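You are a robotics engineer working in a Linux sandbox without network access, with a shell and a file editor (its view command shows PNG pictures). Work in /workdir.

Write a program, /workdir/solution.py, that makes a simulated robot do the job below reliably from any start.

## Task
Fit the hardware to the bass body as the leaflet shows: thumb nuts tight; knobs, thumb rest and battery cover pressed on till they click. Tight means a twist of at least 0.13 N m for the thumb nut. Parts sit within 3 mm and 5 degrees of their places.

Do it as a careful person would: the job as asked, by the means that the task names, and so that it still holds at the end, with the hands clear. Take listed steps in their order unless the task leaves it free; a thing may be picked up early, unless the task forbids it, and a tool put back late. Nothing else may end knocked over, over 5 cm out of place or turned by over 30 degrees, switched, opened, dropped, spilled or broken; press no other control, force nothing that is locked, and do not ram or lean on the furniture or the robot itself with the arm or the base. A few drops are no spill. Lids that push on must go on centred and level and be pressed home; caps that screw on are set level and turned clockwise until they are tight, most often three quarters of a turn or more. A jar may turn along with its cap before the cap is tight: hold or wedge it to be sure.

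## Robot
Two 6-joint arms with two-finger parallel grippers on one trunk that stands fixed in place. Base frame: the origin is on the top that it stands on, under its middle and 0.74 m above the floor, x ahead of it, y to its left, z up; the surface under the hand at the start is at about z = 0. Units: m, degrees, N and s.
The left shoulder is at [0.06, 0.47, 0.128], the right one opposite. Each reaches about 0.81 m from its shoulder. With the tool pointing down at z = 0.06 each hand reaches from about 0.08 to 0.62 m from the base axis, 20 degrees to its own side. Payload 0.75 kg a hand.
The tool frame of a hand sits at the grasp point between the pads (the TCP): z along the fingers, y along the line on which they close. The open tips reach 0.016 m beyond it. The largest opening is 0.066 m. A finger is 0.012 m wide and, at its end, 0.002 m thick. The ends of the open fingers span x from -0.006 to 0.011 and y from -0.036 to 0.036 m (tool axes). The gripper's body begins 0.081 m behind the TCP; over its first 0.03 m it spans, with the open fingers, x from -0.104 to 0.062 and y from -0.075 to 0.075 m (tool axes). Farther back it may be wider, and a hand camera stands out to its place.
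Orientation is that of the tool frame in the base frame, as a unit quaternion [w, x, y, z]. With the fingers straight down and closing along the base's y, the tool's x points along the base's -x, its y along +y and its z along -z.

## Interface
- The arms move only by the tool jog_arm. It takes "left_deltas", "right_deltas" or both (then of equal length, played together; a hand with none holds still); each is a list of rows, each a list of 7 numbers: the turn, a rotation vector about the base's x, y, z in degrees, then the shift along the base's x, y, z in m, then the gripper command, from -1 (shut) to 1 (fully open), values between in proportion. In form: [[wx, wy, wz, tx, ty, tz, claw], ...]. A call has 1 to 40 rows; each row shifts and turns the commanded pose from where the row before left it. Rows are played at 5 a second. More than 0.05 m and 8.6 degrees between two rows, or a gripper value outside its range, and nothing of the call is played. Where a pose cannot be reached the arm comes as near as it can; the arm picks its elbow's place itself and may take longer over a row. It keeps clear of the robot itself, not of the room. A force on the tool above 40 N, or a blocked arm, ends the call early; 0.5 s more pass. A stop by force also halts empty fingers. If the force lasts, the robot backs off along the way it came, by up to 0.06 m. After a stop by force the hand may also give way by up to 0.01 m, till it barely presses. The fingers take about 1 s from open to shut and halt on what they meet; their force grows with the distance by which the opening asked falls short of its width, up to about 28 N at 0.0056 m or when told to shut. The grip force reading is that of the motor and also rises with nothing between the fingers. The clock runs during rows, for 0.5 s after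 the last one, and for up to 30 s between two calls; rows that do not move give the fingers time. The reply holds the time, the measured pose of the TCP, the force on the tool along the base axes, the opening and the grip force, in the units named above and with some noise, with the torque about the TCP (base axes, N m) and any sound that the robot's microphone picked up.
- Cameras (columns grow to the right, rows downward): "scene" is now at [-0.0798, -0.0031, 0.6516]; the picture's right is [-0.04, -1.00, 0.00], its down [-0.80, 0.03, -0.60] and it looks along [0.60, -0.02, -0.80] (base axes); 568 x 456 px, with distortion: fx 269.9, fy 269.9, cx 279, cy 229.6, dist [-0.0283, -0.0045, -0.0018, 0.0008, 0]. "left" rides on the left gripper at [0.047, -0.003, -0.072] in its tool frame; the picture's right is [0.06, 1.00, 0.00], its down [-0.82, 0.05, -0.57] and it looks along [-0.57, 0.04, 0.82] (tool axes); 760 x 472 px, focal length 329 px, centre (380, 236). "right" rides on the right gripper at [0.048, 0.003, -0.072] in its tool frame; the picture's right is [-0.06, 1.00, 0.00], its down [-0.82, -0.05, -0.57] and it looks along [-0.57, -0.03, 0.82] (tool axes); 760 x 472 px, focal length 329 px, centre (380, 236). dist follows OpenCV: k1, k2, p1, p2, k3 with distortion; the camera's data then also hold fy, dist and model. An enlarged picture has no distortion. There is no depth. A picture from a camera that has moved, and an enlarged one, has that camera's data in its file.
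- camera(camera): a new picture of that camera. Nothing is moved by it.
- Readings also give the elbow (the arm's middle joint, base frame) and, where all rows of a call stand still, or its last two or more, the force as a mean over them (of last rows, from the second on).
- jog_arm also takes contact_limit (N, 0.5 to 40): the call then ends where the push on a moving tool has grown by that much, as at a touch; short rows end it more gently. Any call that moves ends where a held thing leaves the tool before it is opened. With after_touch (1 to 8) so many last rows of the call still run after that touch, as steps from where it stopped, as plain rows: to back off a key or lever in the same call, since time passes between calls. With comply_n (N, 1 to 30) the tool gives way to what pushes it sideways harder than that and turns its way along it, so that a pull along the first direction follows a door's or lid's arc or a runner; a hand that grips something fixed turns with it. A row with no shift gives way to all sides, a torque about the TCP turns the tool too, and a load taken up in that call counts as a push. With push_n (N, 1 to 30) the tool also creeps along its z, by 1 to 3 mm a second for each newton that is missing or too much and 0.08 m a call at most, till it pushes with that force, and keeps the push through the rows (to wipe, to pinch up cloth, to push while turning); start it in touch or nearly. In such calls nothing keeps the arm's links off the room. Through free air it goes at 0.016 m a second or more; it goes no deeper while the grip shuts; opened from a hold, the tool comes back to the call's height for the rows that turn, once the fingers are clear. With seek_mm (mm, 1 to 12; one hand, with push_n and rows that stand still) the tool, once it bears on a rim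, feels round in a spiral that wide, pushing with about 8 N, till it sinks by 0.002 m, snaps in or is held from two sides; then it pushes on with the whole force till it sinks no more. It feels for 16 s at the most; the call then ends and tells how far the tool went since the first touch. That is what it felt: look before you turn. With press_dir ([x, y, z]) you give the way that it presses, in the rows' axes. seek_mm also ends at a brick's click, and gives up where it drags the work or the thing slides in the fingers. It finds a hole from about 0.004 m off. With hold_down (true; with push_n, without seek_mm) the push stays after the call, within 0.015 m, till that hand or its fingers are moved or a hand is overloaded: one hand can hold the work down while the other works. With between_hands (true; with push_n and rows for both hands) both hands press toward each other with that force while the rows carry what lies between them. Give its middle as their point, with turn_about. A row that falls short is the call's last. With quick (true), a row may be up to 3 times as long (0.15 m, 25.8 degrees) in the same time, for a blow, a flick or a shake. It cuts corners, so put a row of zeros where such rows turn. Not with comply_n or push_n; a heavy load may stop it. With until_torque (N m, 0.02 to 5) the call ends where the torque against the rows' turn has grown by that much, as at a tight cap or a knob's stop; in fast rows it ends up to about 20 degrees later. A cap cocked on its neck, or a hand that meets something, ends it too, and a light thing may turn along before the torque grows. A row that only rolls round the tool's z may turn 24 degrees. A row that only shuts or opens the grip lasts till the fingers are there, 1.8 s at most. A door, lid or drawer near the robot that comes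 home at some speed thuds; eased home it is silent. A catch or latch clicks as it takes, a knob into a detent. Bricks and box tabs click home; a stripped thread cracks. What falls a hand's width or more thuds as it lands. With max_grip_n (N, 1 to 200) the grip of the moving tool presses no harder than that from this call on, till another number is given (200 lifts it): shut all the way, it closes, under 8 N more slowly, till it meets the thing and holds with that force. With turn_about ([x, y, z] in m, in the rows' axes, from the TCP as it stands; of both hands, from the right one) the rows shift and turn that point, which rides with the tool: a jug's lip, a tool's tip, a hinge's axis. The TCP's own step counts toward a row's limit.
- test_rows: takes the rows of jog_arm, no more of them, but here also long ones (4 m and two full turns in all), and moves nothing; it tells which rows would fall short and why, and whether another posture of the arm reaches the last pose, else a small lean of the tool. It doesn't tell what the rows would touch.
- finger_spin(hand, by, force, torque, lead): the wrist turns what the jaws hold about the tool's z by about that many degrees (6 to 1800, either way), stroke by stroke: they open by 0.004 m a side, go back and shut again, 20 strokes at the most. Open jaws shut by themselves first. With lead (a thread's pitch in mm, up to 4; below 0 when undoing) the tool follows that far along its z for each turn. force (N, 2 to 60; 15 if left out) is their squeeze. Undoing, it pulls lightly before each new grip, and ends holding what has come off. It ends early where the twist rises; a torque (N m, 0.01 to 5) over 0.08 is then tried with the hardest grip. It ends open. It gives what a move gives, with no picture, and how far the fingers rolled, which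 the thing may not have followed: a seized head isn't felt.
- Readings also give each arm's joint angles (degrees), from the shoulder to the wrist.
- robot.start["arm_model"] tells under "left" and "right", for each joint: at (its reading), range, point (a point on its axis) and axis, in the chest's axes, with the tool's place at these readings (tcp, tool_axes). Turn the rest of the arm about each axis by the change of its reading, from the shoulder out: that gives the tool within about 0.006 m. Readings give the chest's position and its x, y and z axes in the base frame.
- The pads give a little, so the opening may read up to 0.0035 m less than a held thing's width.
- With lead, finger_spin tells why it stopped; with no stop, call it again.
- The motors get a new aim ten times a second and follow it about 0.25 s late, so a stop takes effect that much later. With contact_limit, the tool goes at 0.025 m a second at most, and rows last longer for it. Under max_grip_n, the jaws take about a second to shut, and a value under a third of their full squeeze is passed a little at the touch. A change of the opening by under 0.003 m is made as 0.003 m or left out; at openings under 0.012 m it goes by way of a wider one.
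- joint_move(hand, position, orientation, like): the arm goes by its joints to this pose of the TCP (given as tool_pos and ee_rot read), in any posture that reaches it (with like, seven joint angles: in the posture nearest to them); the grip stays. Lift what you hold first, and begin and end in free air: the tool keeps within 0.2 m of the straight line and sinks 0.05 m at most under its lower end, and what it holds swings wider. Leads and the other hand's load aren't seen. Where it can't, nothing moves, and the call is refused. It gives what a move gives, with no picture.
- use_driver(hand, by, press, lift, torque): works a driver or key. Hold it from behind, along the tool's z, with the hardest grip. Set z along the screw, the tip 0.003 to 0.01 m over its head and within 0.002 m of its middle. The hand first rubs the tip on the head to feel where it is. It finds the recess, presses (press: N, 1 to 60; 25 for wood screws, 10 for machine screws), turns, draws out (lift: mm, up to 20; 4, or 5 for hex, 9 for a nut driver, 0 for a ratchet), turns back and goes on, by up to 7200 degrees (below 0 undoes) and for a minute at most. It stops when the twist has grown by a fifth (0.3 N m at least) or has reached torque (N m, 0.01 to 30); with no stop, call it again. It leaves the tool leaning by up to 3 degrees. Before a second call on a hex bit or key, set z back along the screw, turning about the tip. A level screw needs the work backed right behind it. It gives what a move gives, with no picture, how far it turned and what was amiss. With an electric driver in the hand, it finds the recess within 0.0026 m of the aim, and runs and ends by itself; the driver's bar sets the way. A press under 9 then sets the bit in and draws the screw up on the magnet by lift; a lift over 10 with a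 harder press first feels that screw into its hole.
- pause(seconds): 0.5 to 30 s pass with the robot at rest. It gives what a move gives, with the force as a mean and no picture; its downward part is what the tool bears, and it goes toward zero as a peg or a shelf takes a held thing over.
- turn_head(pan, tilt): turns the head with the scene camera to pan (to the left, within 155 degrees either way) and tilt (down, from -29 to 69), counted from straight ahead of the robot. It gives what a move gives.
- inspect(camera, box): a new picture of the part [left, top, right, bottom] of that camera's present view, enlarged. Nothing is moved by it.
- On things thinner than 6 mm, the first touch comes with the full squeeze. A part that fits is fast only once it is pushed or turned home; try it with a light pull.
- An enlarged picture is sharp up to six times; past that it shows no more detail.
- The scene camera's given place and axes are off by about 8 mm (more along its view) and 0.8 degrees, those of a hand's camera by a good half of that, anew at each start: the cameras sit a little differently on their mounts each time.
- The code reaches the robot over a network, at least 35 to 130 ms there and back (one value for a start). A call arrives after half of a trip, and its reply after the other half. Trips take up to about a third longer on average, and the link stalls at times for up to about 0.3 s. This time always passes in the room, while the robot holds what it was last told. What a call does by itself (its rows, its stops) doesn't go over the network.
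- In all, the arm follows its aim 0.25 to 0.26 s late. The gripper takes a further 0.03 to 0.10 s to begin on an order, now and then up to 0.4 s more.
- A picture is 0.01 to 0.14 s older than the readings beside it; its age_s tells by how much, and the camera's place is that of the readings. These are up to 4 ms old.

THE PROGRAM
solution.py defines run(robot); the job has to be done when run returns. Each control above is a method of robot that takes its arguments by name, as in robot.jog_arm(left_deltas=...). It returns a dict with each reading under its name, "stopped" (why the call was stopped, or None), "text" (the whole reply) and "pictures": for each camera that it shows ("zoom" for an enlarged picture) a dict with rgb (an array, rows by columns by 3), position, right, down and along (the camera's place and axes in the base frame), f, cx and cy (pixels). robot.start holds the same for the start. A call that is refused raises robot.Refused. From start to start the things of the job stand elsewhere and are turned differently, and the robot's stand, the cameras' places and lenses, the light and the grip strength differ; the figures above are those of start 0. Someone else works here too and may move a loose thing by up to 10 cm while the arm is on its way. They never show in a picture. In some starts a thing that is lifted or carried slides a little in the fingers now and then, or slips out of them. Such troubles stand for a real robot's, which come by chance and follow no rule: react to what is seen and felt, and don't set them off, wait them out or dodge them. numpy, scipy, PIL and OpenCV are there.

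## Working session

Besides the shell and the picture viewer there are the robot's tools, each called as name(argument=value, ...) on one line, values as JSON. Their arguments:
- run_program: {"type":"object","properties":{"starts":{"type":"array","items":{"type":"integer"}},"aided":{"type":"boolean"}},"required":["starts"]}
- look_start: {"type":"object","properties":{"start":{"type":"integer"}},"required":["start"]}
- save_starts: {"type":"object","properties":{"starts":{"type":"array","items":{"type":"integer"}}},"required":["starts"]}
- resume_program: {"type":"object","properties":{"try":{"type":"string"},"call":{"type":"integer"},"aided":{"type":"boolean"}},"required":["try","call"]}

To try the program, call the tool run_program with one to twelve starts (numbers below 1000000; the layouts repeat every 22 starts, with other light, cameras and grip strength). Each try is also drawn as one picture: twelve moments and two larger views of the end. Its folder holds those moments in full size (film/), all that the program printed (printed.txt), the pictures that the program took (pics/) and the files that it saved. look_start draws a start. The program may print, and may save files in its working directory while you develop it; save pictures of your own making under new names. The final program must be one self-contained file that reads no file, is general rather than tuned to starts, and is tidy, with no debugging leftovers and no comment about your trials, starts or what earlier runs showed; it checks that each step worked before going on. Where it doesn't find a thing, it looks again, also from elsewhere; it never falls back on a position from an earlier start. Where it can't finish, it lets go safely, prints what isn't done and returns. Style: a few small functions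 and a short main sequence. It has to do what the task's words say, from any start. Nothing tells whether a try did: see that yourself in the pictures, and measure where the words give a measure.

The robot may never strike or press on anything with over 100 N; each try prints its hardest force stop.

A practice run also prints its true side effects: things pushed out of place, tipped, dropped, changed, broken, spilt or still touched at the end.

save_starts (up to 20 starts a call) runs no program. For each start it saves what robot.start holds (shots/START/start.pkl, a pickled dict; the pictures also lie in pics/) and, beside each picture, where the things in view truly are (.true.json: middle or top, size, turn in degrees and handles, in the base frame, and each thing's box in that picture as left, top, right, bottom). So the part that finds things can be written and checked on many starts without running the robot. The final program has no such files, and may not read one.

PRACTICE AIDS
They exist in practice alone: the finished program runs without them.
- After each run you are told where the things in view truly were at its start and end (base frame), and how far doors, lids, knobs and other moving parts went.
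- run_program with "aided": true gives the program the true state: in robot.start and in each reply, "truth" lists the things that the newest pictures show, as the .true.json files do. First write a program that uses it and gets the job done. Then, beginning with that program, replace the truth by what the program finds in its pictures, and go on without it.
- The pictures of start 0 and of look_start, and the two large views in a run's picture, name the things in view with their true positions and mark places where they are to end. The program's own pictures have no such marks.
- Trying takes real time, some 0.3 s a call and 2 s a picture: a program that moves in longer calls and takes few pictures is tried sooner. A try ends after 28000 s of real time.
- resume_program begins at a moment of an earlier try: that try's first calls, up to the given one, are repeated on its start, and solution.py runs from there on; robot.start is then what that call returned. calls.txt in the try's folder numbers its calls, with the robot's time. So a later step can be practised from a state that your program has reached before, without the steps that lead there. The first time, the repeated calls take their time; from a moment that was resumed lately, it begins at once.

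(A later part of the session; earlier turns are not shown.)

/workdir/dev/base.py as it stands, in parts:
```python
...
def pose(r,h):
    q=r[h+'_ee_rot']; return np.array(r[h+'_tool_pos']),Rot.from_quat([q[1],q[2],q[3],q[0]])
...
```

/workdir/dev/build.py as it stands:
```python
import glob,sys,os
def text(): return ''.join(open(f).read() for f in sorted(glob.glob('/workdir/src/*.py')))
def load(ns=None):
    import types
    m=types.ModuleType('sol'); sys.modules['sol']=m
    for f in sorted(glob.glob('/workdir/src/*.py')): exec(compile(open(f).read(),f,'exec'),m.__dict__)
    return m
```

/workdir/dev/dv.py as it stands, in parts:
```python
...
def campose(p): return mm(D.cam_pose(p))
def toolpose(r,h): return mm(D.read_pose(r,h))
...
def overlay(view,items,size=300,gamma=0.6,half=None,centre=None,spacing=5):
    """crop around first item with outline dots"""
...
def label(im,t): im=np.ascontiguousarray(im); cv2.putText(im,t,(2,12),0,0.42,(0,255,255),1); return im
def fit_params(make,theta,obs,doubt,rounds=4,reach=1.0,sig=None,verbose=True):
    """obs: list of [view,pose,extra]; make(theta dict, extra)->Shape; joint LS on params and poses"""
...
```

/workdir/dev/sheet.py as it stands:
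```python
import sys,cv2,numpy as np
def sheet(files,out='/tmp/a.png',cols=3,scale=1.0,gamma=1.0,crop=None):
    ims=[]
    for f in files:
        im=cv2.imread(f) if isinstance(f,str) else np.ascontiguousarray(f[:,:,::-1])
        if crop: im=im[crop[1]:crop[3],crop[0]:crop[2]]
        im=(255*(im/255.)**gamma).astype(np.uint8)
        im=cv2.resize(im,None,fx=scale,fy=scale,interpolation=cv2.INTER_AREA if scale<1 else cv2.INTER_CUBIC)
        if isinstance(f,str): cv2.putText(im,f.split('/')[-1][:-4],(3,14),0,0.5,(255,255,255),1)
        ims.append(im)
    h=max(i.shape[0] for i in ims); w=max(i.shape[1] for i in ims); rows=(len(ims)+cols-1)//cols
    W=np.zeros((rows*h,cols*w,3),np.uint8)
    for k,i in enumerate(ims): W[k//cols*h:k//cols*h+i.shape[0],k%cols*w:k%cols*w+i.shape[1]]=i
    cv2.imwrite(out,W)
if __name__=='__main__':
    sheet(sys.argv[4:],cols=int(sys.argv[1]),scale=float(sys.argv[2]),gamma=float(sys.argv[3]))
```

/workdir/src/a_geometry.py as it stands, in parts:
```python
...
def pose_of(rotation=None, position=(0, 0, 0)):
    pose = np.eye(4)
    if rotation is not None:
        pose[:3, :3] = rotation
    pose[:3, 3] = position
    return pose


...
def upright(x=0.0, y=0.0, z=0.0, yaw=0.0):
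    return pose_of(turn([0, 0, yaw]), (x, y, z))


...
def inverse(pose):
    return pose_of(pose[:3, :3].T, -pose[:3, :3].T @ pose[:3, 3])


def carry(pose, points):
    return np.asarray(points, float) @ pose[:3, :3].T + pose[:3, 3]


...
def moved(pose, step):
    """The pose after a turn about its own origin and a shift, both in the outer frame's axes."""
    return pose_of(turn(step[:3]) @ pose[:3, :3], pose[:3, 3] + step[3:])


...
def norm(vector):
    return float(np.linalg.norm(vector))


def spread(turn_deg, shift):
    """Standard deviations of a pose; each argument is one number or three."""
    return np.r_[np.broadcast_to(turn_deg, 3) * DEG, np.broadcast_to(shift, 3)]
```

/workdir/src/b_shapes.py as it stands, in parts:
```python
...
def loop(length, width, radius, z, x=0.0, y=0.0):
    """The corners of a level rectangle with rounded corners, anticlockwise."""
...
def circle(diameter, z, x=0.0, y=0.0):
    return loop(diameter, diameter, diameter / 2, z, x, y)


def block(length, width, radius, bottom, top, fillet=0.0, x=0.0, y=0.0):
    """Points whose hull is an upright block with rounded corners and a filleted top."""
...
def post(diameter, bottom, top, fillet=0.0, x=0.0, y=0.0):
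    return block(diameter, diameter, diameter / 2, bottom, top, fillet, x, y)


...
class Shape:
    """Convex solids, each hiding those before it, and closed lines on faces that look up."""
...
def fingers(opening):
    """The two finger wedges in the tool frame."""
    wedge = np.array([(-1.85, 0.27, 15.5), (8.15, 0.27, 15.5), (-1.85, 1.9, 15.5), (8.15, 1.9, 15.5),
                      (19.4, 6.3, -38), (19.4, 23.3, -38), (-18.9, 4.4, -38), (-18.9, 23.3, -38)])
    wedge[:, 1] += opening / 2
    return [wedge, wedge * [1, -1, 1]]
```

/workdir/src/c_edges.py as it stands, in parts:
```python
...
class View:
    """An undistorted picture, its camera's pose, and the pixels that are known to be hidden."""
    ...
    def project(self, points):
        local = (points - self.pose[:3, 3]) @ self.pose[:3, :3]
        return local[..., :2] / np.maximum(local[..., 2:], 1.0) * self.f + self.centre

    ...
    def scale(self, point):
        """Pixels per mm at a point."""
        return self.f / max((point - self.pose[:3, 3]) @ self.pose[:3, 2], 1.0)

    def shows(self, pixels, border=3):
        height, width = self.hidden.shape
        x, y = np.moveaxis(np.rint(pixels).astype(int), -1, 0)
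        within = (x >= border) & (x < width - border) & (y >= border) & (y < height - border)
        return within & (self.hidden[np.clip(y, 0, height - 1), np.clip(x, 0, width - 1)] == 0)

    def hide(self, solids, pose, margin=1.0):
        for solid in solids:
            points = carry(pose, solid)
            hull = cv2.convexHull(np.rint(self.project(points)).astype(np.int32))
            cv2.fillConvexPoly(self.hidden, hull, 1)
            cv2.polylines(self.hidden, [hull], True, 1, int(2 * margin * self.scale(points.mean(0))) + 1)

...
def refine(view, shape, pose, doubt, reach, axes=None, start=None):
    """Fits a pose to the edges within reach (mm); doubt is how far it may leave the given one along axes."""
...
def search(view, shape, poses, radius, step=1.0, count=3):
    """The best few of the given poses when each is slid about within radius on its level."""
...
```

View /tmp/a.png

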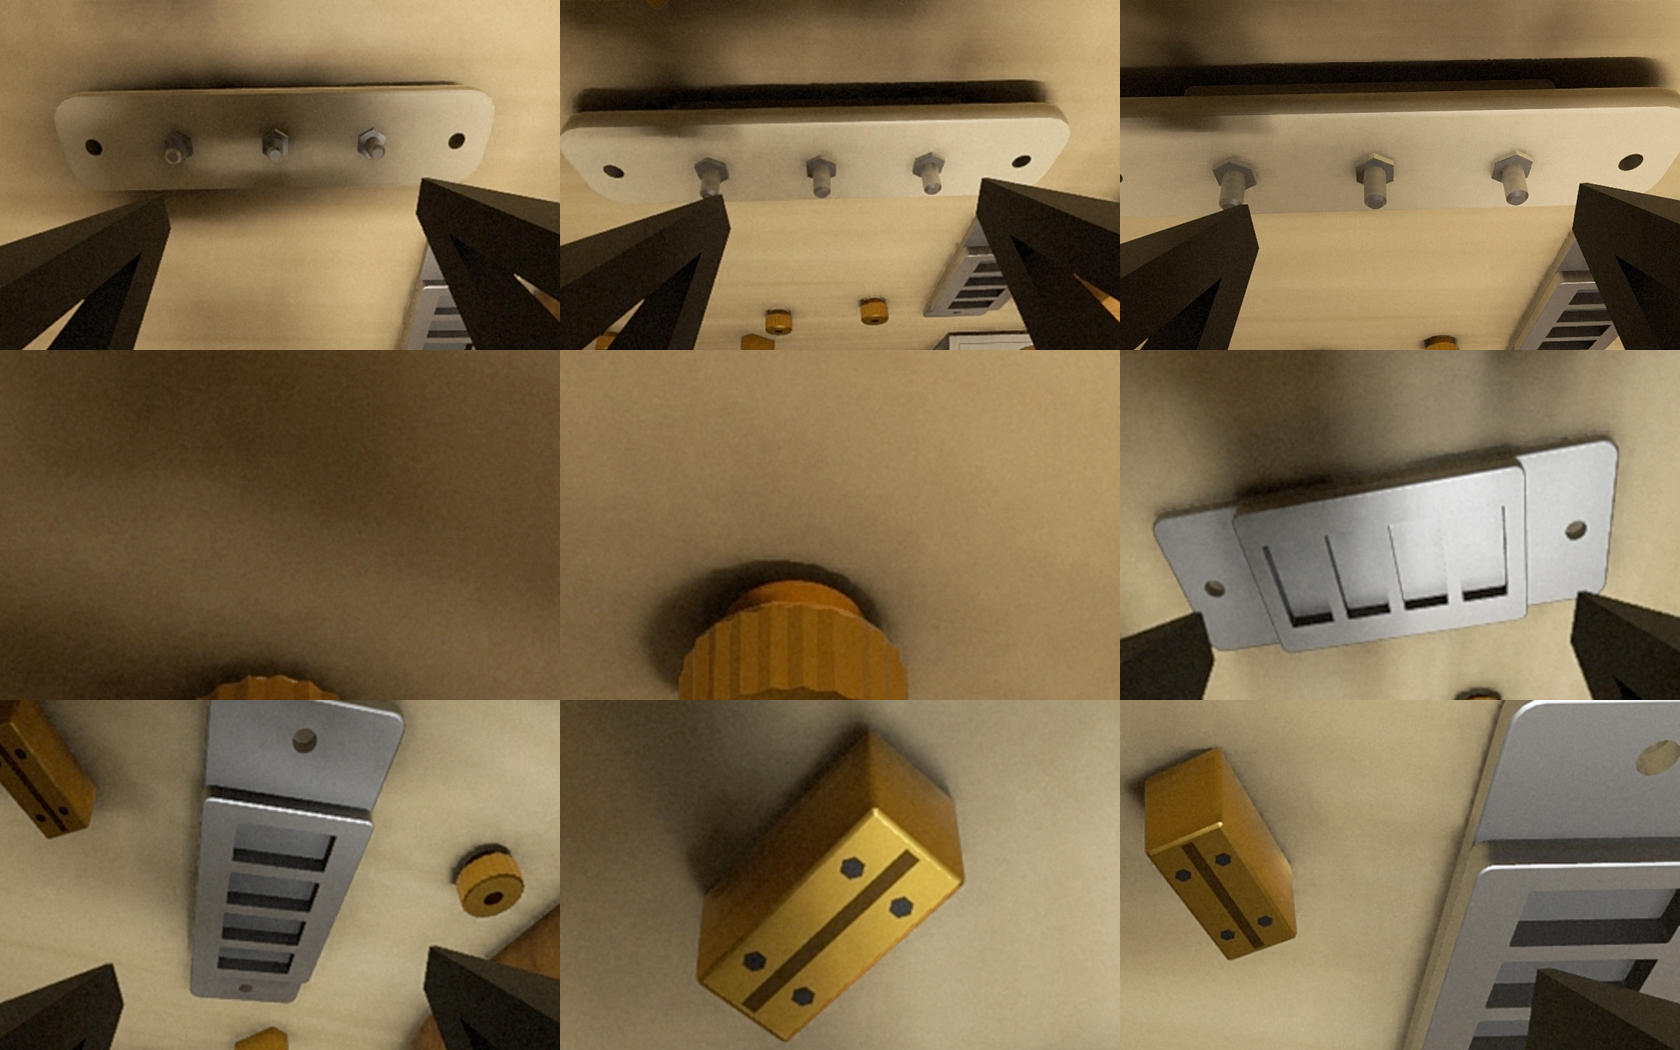

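```bash
cd /workdir && cat > dev/dims.py <<'E'
from dv import *
M={}
M['pickup']=(lambda t,e:Shape([block(38,100,t['r'],0,28,t['f'])],[circle(t['d'],t['z'],x*t['x'],y*t['y']) for x in (-1,1) for y in (-1.5,-.5,.5,1.5)]),dict(r=3,f=1,d=9,z=28,x=8.5,y=19))
M['preamp module']=(lambda t,e:Shape([block(50,t['w'],t['r'],0,t['h'],t['f'])],[circle(t['d'],t['z'],x*t['x'],0) for x in (-1,1)]),dict(w=26,h=18,r=1.5,f=1,d=9,z=18,x=12))
M['block battery']=(lambda t,e:Shape([block(t['l'],26.4,t['r'],0,t['h'],t['f'],x=-24.2+t['l']/2)],[np.array([(t['b'],-12,t['h']),(t['b'],12,t['h']),(t['b']+1e-3,0,t['h'])])]),dict(l=46,h=17.5,r=1.5,f=1,b=13))
M['bridge plate']=(lambda t,e:Shape([block(52,138,t['r'],0,t['h'],.5),block(t['W'],t['L'],t['R'],t['h'],12,.7)],[circle(t['d'],t['h'],t['hx'],y*t['hy']) for y in (-1,1)]+[loop(t['pl'],t['pw'],0,12,t['px'],y*t['p']) for y in (-1.5,-.5,.5,1.5)]),dict(r=5,h=4,W=52,L=86,R=2.5,d=7,hx=0,hy=58,pl=31,pw=15,px=0,p=19))
M['saddle']=(lambda t,e:Shape([block(30,t['w'],t['r'],0,t['h'],t['f'])],[loop(t['sl'],t['sw'],0,t['h'])]+[circle(t['d'],t['h'],x*t['x'],y*t['y']) for x in (-1,1) for y in (-1,1)]),dict(w=14,h=17,r=.8,f=.8,sl=27,sw=2,d=2.8,x=8,y=4))
M['control plate']=(lambda t,e:Shape([block(170,38,t['r'],t['b'],t['t'],t['f'])]+[post(t['hd'],t['t'],t['hh'],0,x*t['p']) for x in (-1,0,1)]+[post(t['sd'],t['hh'],32.5,.7,x*t['p']) for x in (-1,0,1)],[circle(t['d'],t['t'],x*t['hx']) for x in (-1,1)]),dict(r=9,b=11,t=16,f=1,hd=11.5,hh=18.5,p=36,sd=6,d=7,hx=72))
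M['battery cover']=(lambda t,e:Shape([block(t['L'],t['W'],t['R'],0,t['b']),block(58,36,t['r'],t['b'],t['h'],t['f'])]),dict(L=48,W=26,R=1,b=4,r=3,h=12.5,f=1))
M['thumb rest']=(lambda t,e:Shape([block(52,t['w'],t['r'],0,t['h'],t['f'])],[circle(t['d'],t['h'],x*t['x']) for x in (-1,1)]),dict(w=14,h=15,r=3,f=1.5,d=5.5,x=16))
M['dome knob']=(lambda t,e:Shape([post(19.5,0,t['h'],t['f'])]),dict(h=18,f=3))
M['thumb nut']=(lambda t,e:Shape([post(t['hd'],0,t['b']),post(22,t['b'],t['h'])],[circle(t['d'],t['h']),circle(21.9,t['h'])]),dict(hd=14,b=6,h=16,d=7))
runs=[D.load('/workdir/runs/005_start0'),D.load('/workdir/runs/008_start2')]
def views(name,make,th):
    out=[]
    for L,V in runs:
        things={}
        for n,k,r in L:
            for t in r.get('truth') or []:
                if t['name']==name: things[tuple(np.round(t['centre'],2))]=t
        for v in V:
            if v['cam']=='scene': continue
            view=View(v['pic'],campose(v['pic'])); h=v['cam']
            view.hide(fingers(v['read'][h+'_grip_width']*1000),toolpose(v['read'],h)@pose_of(None,(-6,1.8,1) if L is runs[1][0] else (0,1.5,-7) if h=='left' else (-4,-2,8)),2)
            for t in things.values():
                P=upright(t['centre'][0]*1000,t['centre'][1]*1000,0,t['yaw']*DEG); d=norm(P[:3,3]-view.pose[:3,3]); sc=view.scale(P[:3,3])
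                if not view.shows(view.project(P[:3,3]),50) or sc*max(t['size'])*1000<100 or sc>30 or d>230: continue
                shp=make(th,0); fs=[]
                for z in (-14,-7,0,7,14):
                    for q in search(view,shp,[moved(P,np.r_[0,0,a*DEG,0,0,z]) for a in ((0,) if 'knob' in name or 'nut' in name else (-6,-3,0,3,6))],28,1.5,2):
                        fs.append(refine(view,shp,q,spread(2.5,8),2.5))
                f=max(fs,key=lambda f:f.strength*f.seen**.5)
                if f.support>.4 and f.seen>.6: out.append([view,f.pose,0])
    return out
ims=[]
for name in M:
    if sys.argv[1:] and not any(a in name for a in sys.argv[1:]): continue
    make,th=M[name]; obs=views(name,make,th); print(name,len(obs))
    if not obs: continue
    th=fit_params(make,th,obs,spread(2.5,8),reach=1.0,rounds=5,sig=dict(r=1,f=.5,R=1))
    obs.sort(key=lambda o:-o[0].scale(o[1][:3,3])); ims+=[overlay(o[0],[(make(th,0),o[1])],360) for o in obs[:2]]
sheet(ims,cols=5)
E
time python3 dev/dims.py
```

```text
pickup 3
r=3.77(0.33) f=1.60(0.38) d=8.33(0.10) z=28.06(0.29) x=8.51(0.08) y=19.08(0.08) | sup [0.98 0.97 0.98]
preamp module 8
w=25.98(0.07) h=17.49(0.13) r=0.89(0.14) f=0.89(0.15) d=9.06(0.05) z=17.75(0.07) x=12.03(0.04) | sup [0.98 0.98 0.98 0.97 0.98 0.99 0.98 0.98]
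block battery 8
l=45.58(0.16) h=17.50(0.17) r=1.62(0.16) f=1.29(0.17) b=12.49(0.17) | sup [0.69 0.81 0.71 0.72 0.82 0.73 0.74 0.72]
bridge plate 7
r=4.24(0.39) h=5.87(0.12) W=52.75(0.19) L=85.23(0.21) R=2.58(0.29) d=6.27(0.25) hx=0.19(0.18) hy=58.84(0.19) pl=31.06(0.15) pw=14.86(0.08) px=0.25(0.08) p=19.29(0.05) | sup [0.84 0.64 0.74 0.76 0.79 0.65 0.73]
saddle 4
w=13.95(0.10) h=16.61(0.22) r=0.86(0.22) f=1.01(0.19) sl=27.16(0.24) sw=2.06(0.05) d=2.57(0.07) x=8.02(0.06) y=3.61(0.05) | sup [0.94 0.95 0.97 0.97]
control plate 5
r=11.04(0.44) b=10.11(0.25) t=15.67(0.25) f=0.91(0.37) hd=10.79(0.13) hh=17.94(0.23) p=36.46(0.14) sd=5.69(0.08) d=6.78(0.28) hx=72.36(0.26) | sup [0.61 0.58 0.58 0.66 0.68]
battery cover 6
L=48.00(3.00) W=26.00(3.00) R=1.00(1.00) b=2.73(0.29) r=2.97(0.23) h=12.46(0.23) f=0.91(0.34) | sup [0.8  0.82 0.76 0.8  0.85 0.84]
thumb rest 14
w=13.93(0.06) h=14.36(0.11) r=3.94(0.10) f=1.67(0.13) d=5.67(0.04) x=16.02(0.05) | sup [0.97 0.97 0.98 0.97 0.98 0.93 0.98 0.93 0.96 0.94 0.98 0.98 0.98 0.98]
dome knob 3
h=15.81(0.30) f=2.63(0.41) | sup [0.93 0.93 0.89]
thumb nut 0
real	0m37.721s
user	0m38.913s
sys	0m0.775s
```

View /tmp/a.png

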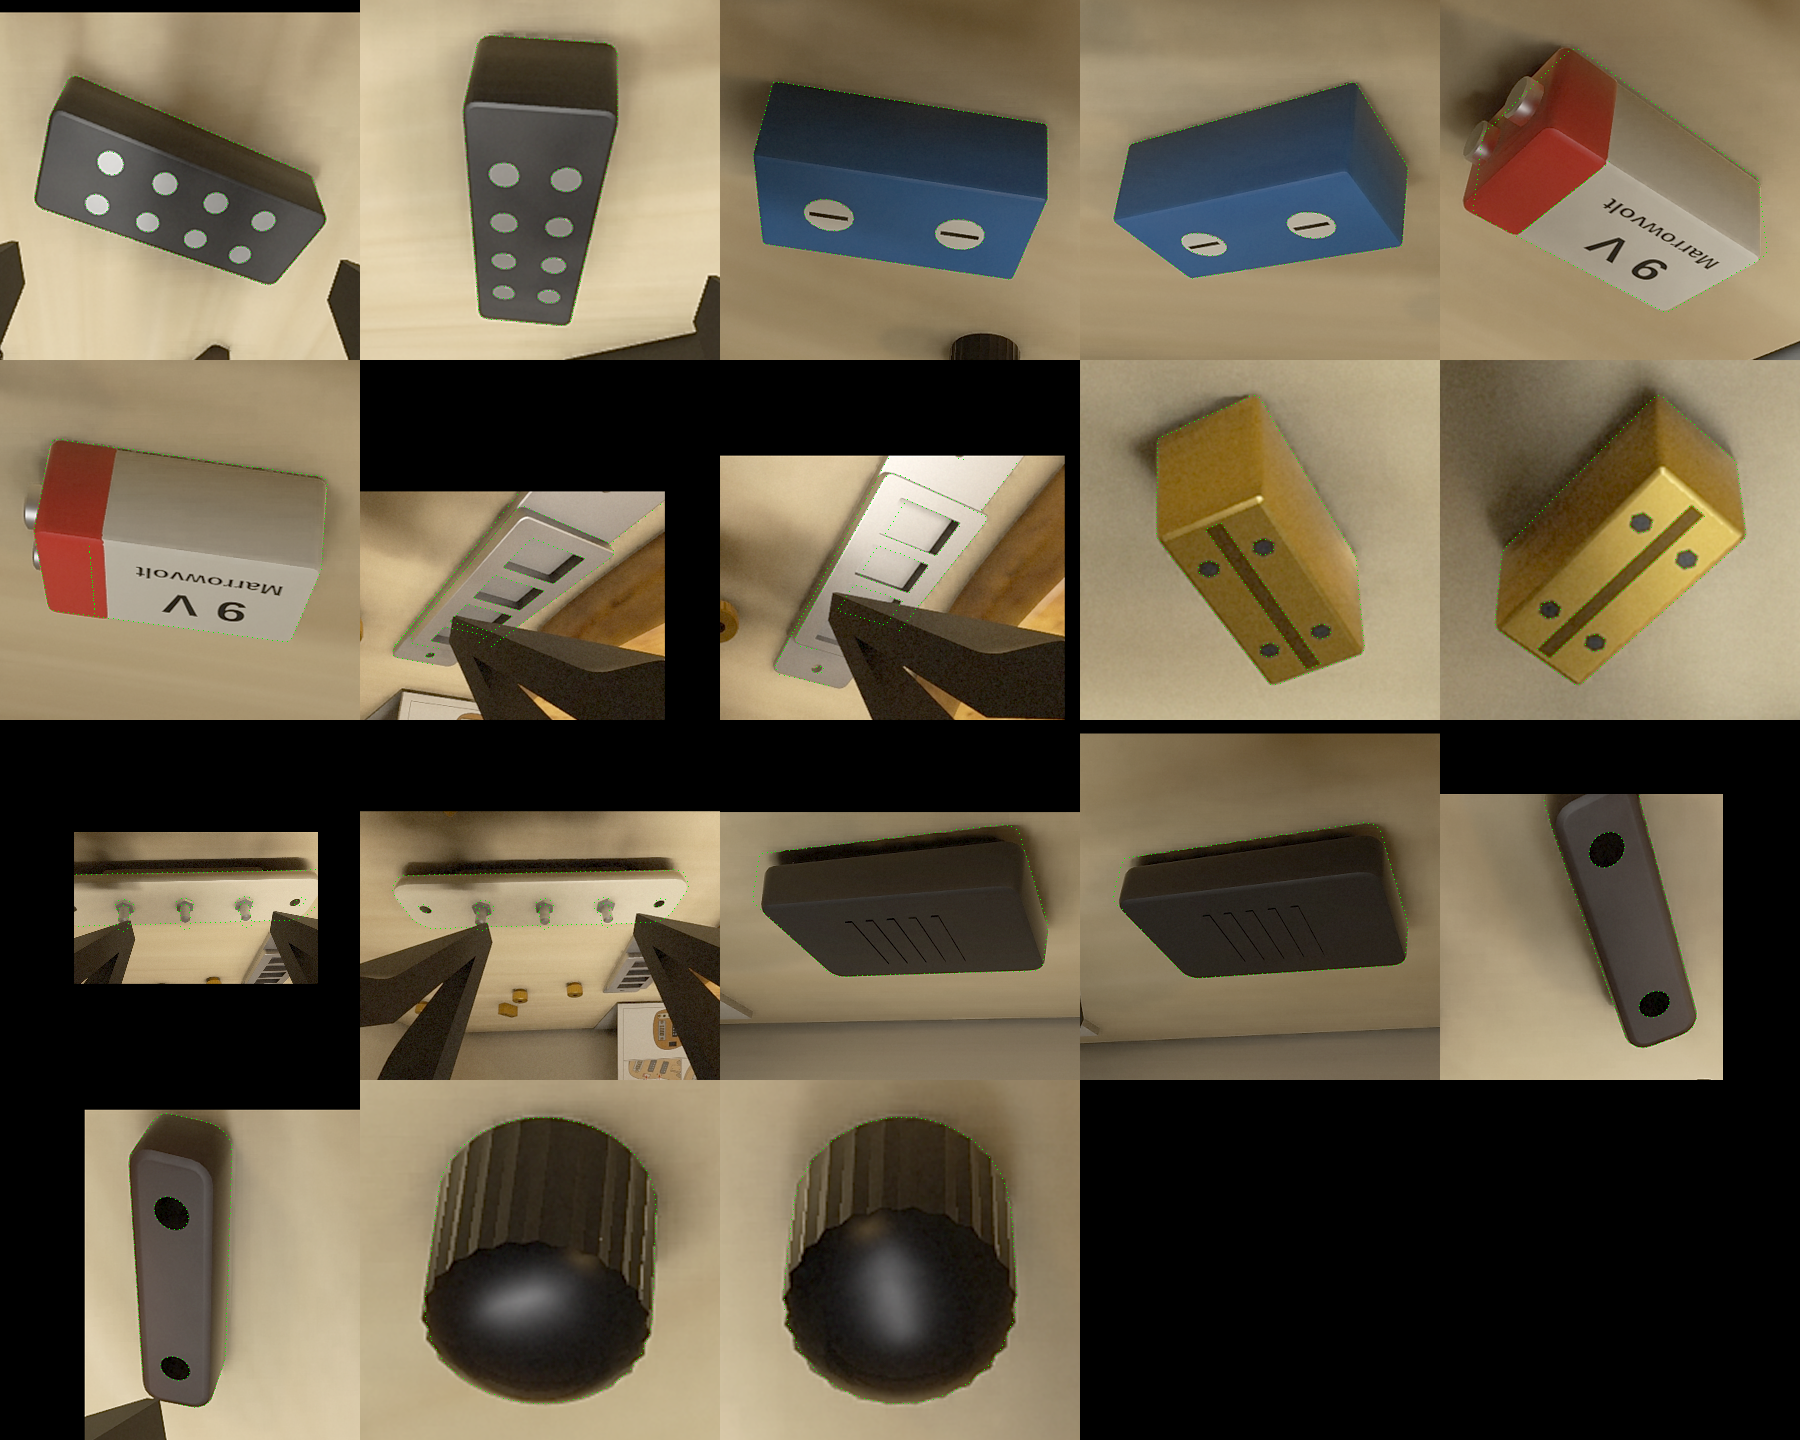

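```bash
cd /workdir
cat > dev/comp.py <<'E'
from dv import *
def mosaic(pictures,pose):
    f=max(p['f'] for p in pictures)
    boxes=np.array([[-p['cx'],-p['cy'],p['rgb'].shape[1]-1-p['cx'],p['rgb'].shape[0]-1-p['cy']] for p in pictures])*np.array([[f/p['f']] for p in pictures])
    lo,hi=boxes[:,:2].min(0),boxes[:,2:].max(0); size=tuple((hi-lo).astype(int)); rgb=np.zeros((size[1],size[0],3),np.uint8)
    for p,b in zip(pictures,boxes):
        k=f/p['f']; cv2.warpAffine(p['rgb'],np.array([[k,0,b[0]-lo[0]],[0,k,b[1]-lo[1]]]),size,rgb,cv2.INTER_CUBIC,cv2.BORDER_TRANSPARENT)
    return View(dict(rgb=rgb,f=f,cx=-lo[0],cy=-lo[1]),pose)
if __name__=='__main__':
    ims=[]
    for s in range(22,34):
        L,V=D.load(f'/workdir/runs/007_start{s}'); Z=[v['pic'] for v in V if v['kind']=='inspect']
        if s==22: print([(round(p['f']),round(p['cx']),round(p['cy']),p['rgb'].shape,np.round(p['along'],3)) for p in Z][::3])
        v=mosaic(Z[:8],campose(Z[0])); ims.append(label(cv2.resize(v.rgb,(620,320),interpolation=cv2.INTER_AREA),str(s)))
    sheet(ims,cols=3,gamma=.8)
E
python3 dev/comp.py
```

```text
[(663, 808, 466, (453, 568, 3), array([ 0.53, -0.  , -0.85])), (663, -266, 466, (453, 568, 3), array([ 0.53, -0.  , -0.85])), (720, 81, 72, (453, 568, 3), array([ 0.53, -0.  , -0.85])), (1328, 484, 208, (453, 568, 3), array([ 0.53, -0.  , -0.85]))]
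```

View /tmp/a.png

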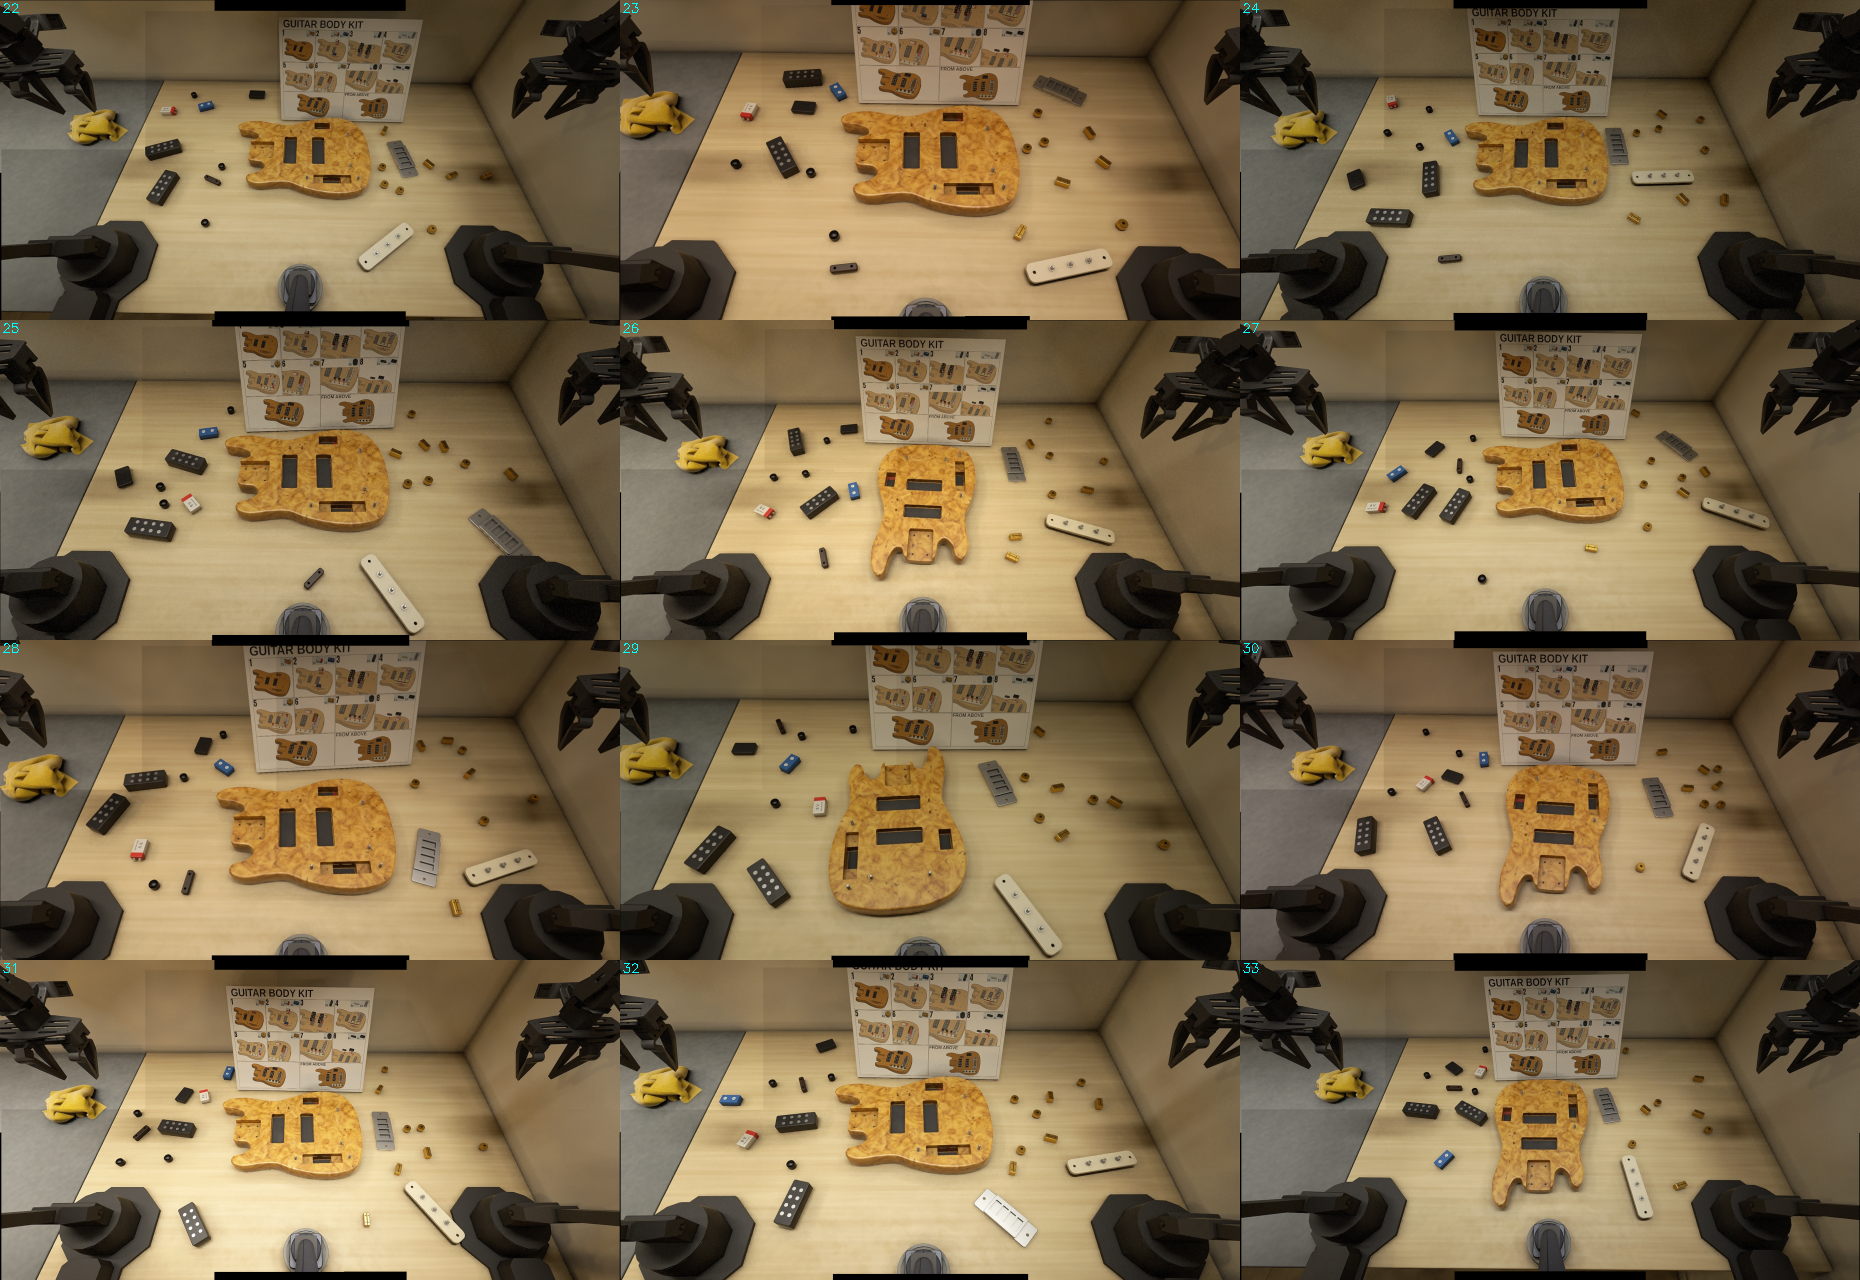

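```bash
cd /workdir && cp /tmp/obs3.pkl /tmp/top.png dev/ && cat > dev/outl.py <<'E'
from dv import *
top=cv2.imread('/workdir/dev/top.png')[:,:,::-1].copy()
Fn=upright(0,0,0,0.1*DEG)@pose_of(None,(39.15,-9.2,-42))
def tonew(u): return carry(Fn,np.c_[-220+u[:,0]*.2,160-u[:,1]*.2,np.full(len(u),42)])[:,:2]*1.002
def toold(P): q=carry(inverse(Fn),np.c_[P/1.002,np.zeros(len(P))]); return np.c_[(q[:,0]+220)*5,(160-q[:,1])*5]
g=cv2.GaussianBlur(top.astype(np.float32),(0,0),5); c=np.log((g[...,0]+5)/(g[...,2]+5))
m=(c>0.95).astype(np.uint8); m=cv2.morphologyEx(m,cv2.MORPH_OPEN,np.ones((15,15)))
cs,_=cv2.findContours(m,cv2.RETR_EXTERNAL,cv2.CHAIN_APPROX_NONE); C=max(cs,key=cv2.contourArea)
C=ndimage.gaussian_filter1d(C[:,0].astype(np.float32),25,axis=0,mode='wrap'); A=cv2.approxPolyDP(C,7,True)[:,0]
P=np.rint(tonew(A)); print(len(P),[tuple(int(x) for x in p) for p in P])
im=(255*(top/255.)**.7).astype(np.uint8); cv2.polylines(im,[np.rint(toold(P)).astype(np.int32)],True,(0,255,0),2)
for p,u in zip(P,toold(P)): cv2.putText(im,'%d,%d'%tuple(p),tuple(u.astype(int)),0,.8,(0,0,255),2)
sheet([im],cols=1,scale=.55)
E
python3 dev/outl.py
```

```text
77 [(222, 107), (208, 121), (202, 121), (197, 117), (196, 71), (200, 63), (210, 62), (214, 51), (210, 45), (195, 42), (191, 23), (186, 19), (182, 22), (180, 41), (172, 54), (174, 60), (183, 70), (183, 89), (174, 101), (172, 115), (166, 119), (151, 123), (150, 133), (145, 135), (120, 135), (93, 132), (19, 108), (12, 102), (11, 84), (9, 78), (0, 81), (-3, 85), (-1, 94), (5, 101), (-31, 103), (-87, 118), (-127, 116), (-154, 110), (-168, 101), (-170, 87), (-168, 84), (-144, 78), (-124, 66), (-108, 63), (-103, 58), (-104, 49), (-118, 38), (-122, 33), (-119, 23), (-122, 13), (-121, 1), (-115, -13), (-106, -25), (-109, -29), (-121, -34), (-114, -39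), (-87, -45), (-77, -54), (-76, -63), (-87, -79), (-83, -100), (-78, -109), (-80, -115), (-7, -112), (11, -117), (49, -133), (71, -138), (125, -147), (149, -148), (196, -140), (216, -129), (221, -122), (236, -63), (239, -21), (234, 54), (237, 64), (228, 95)]
```

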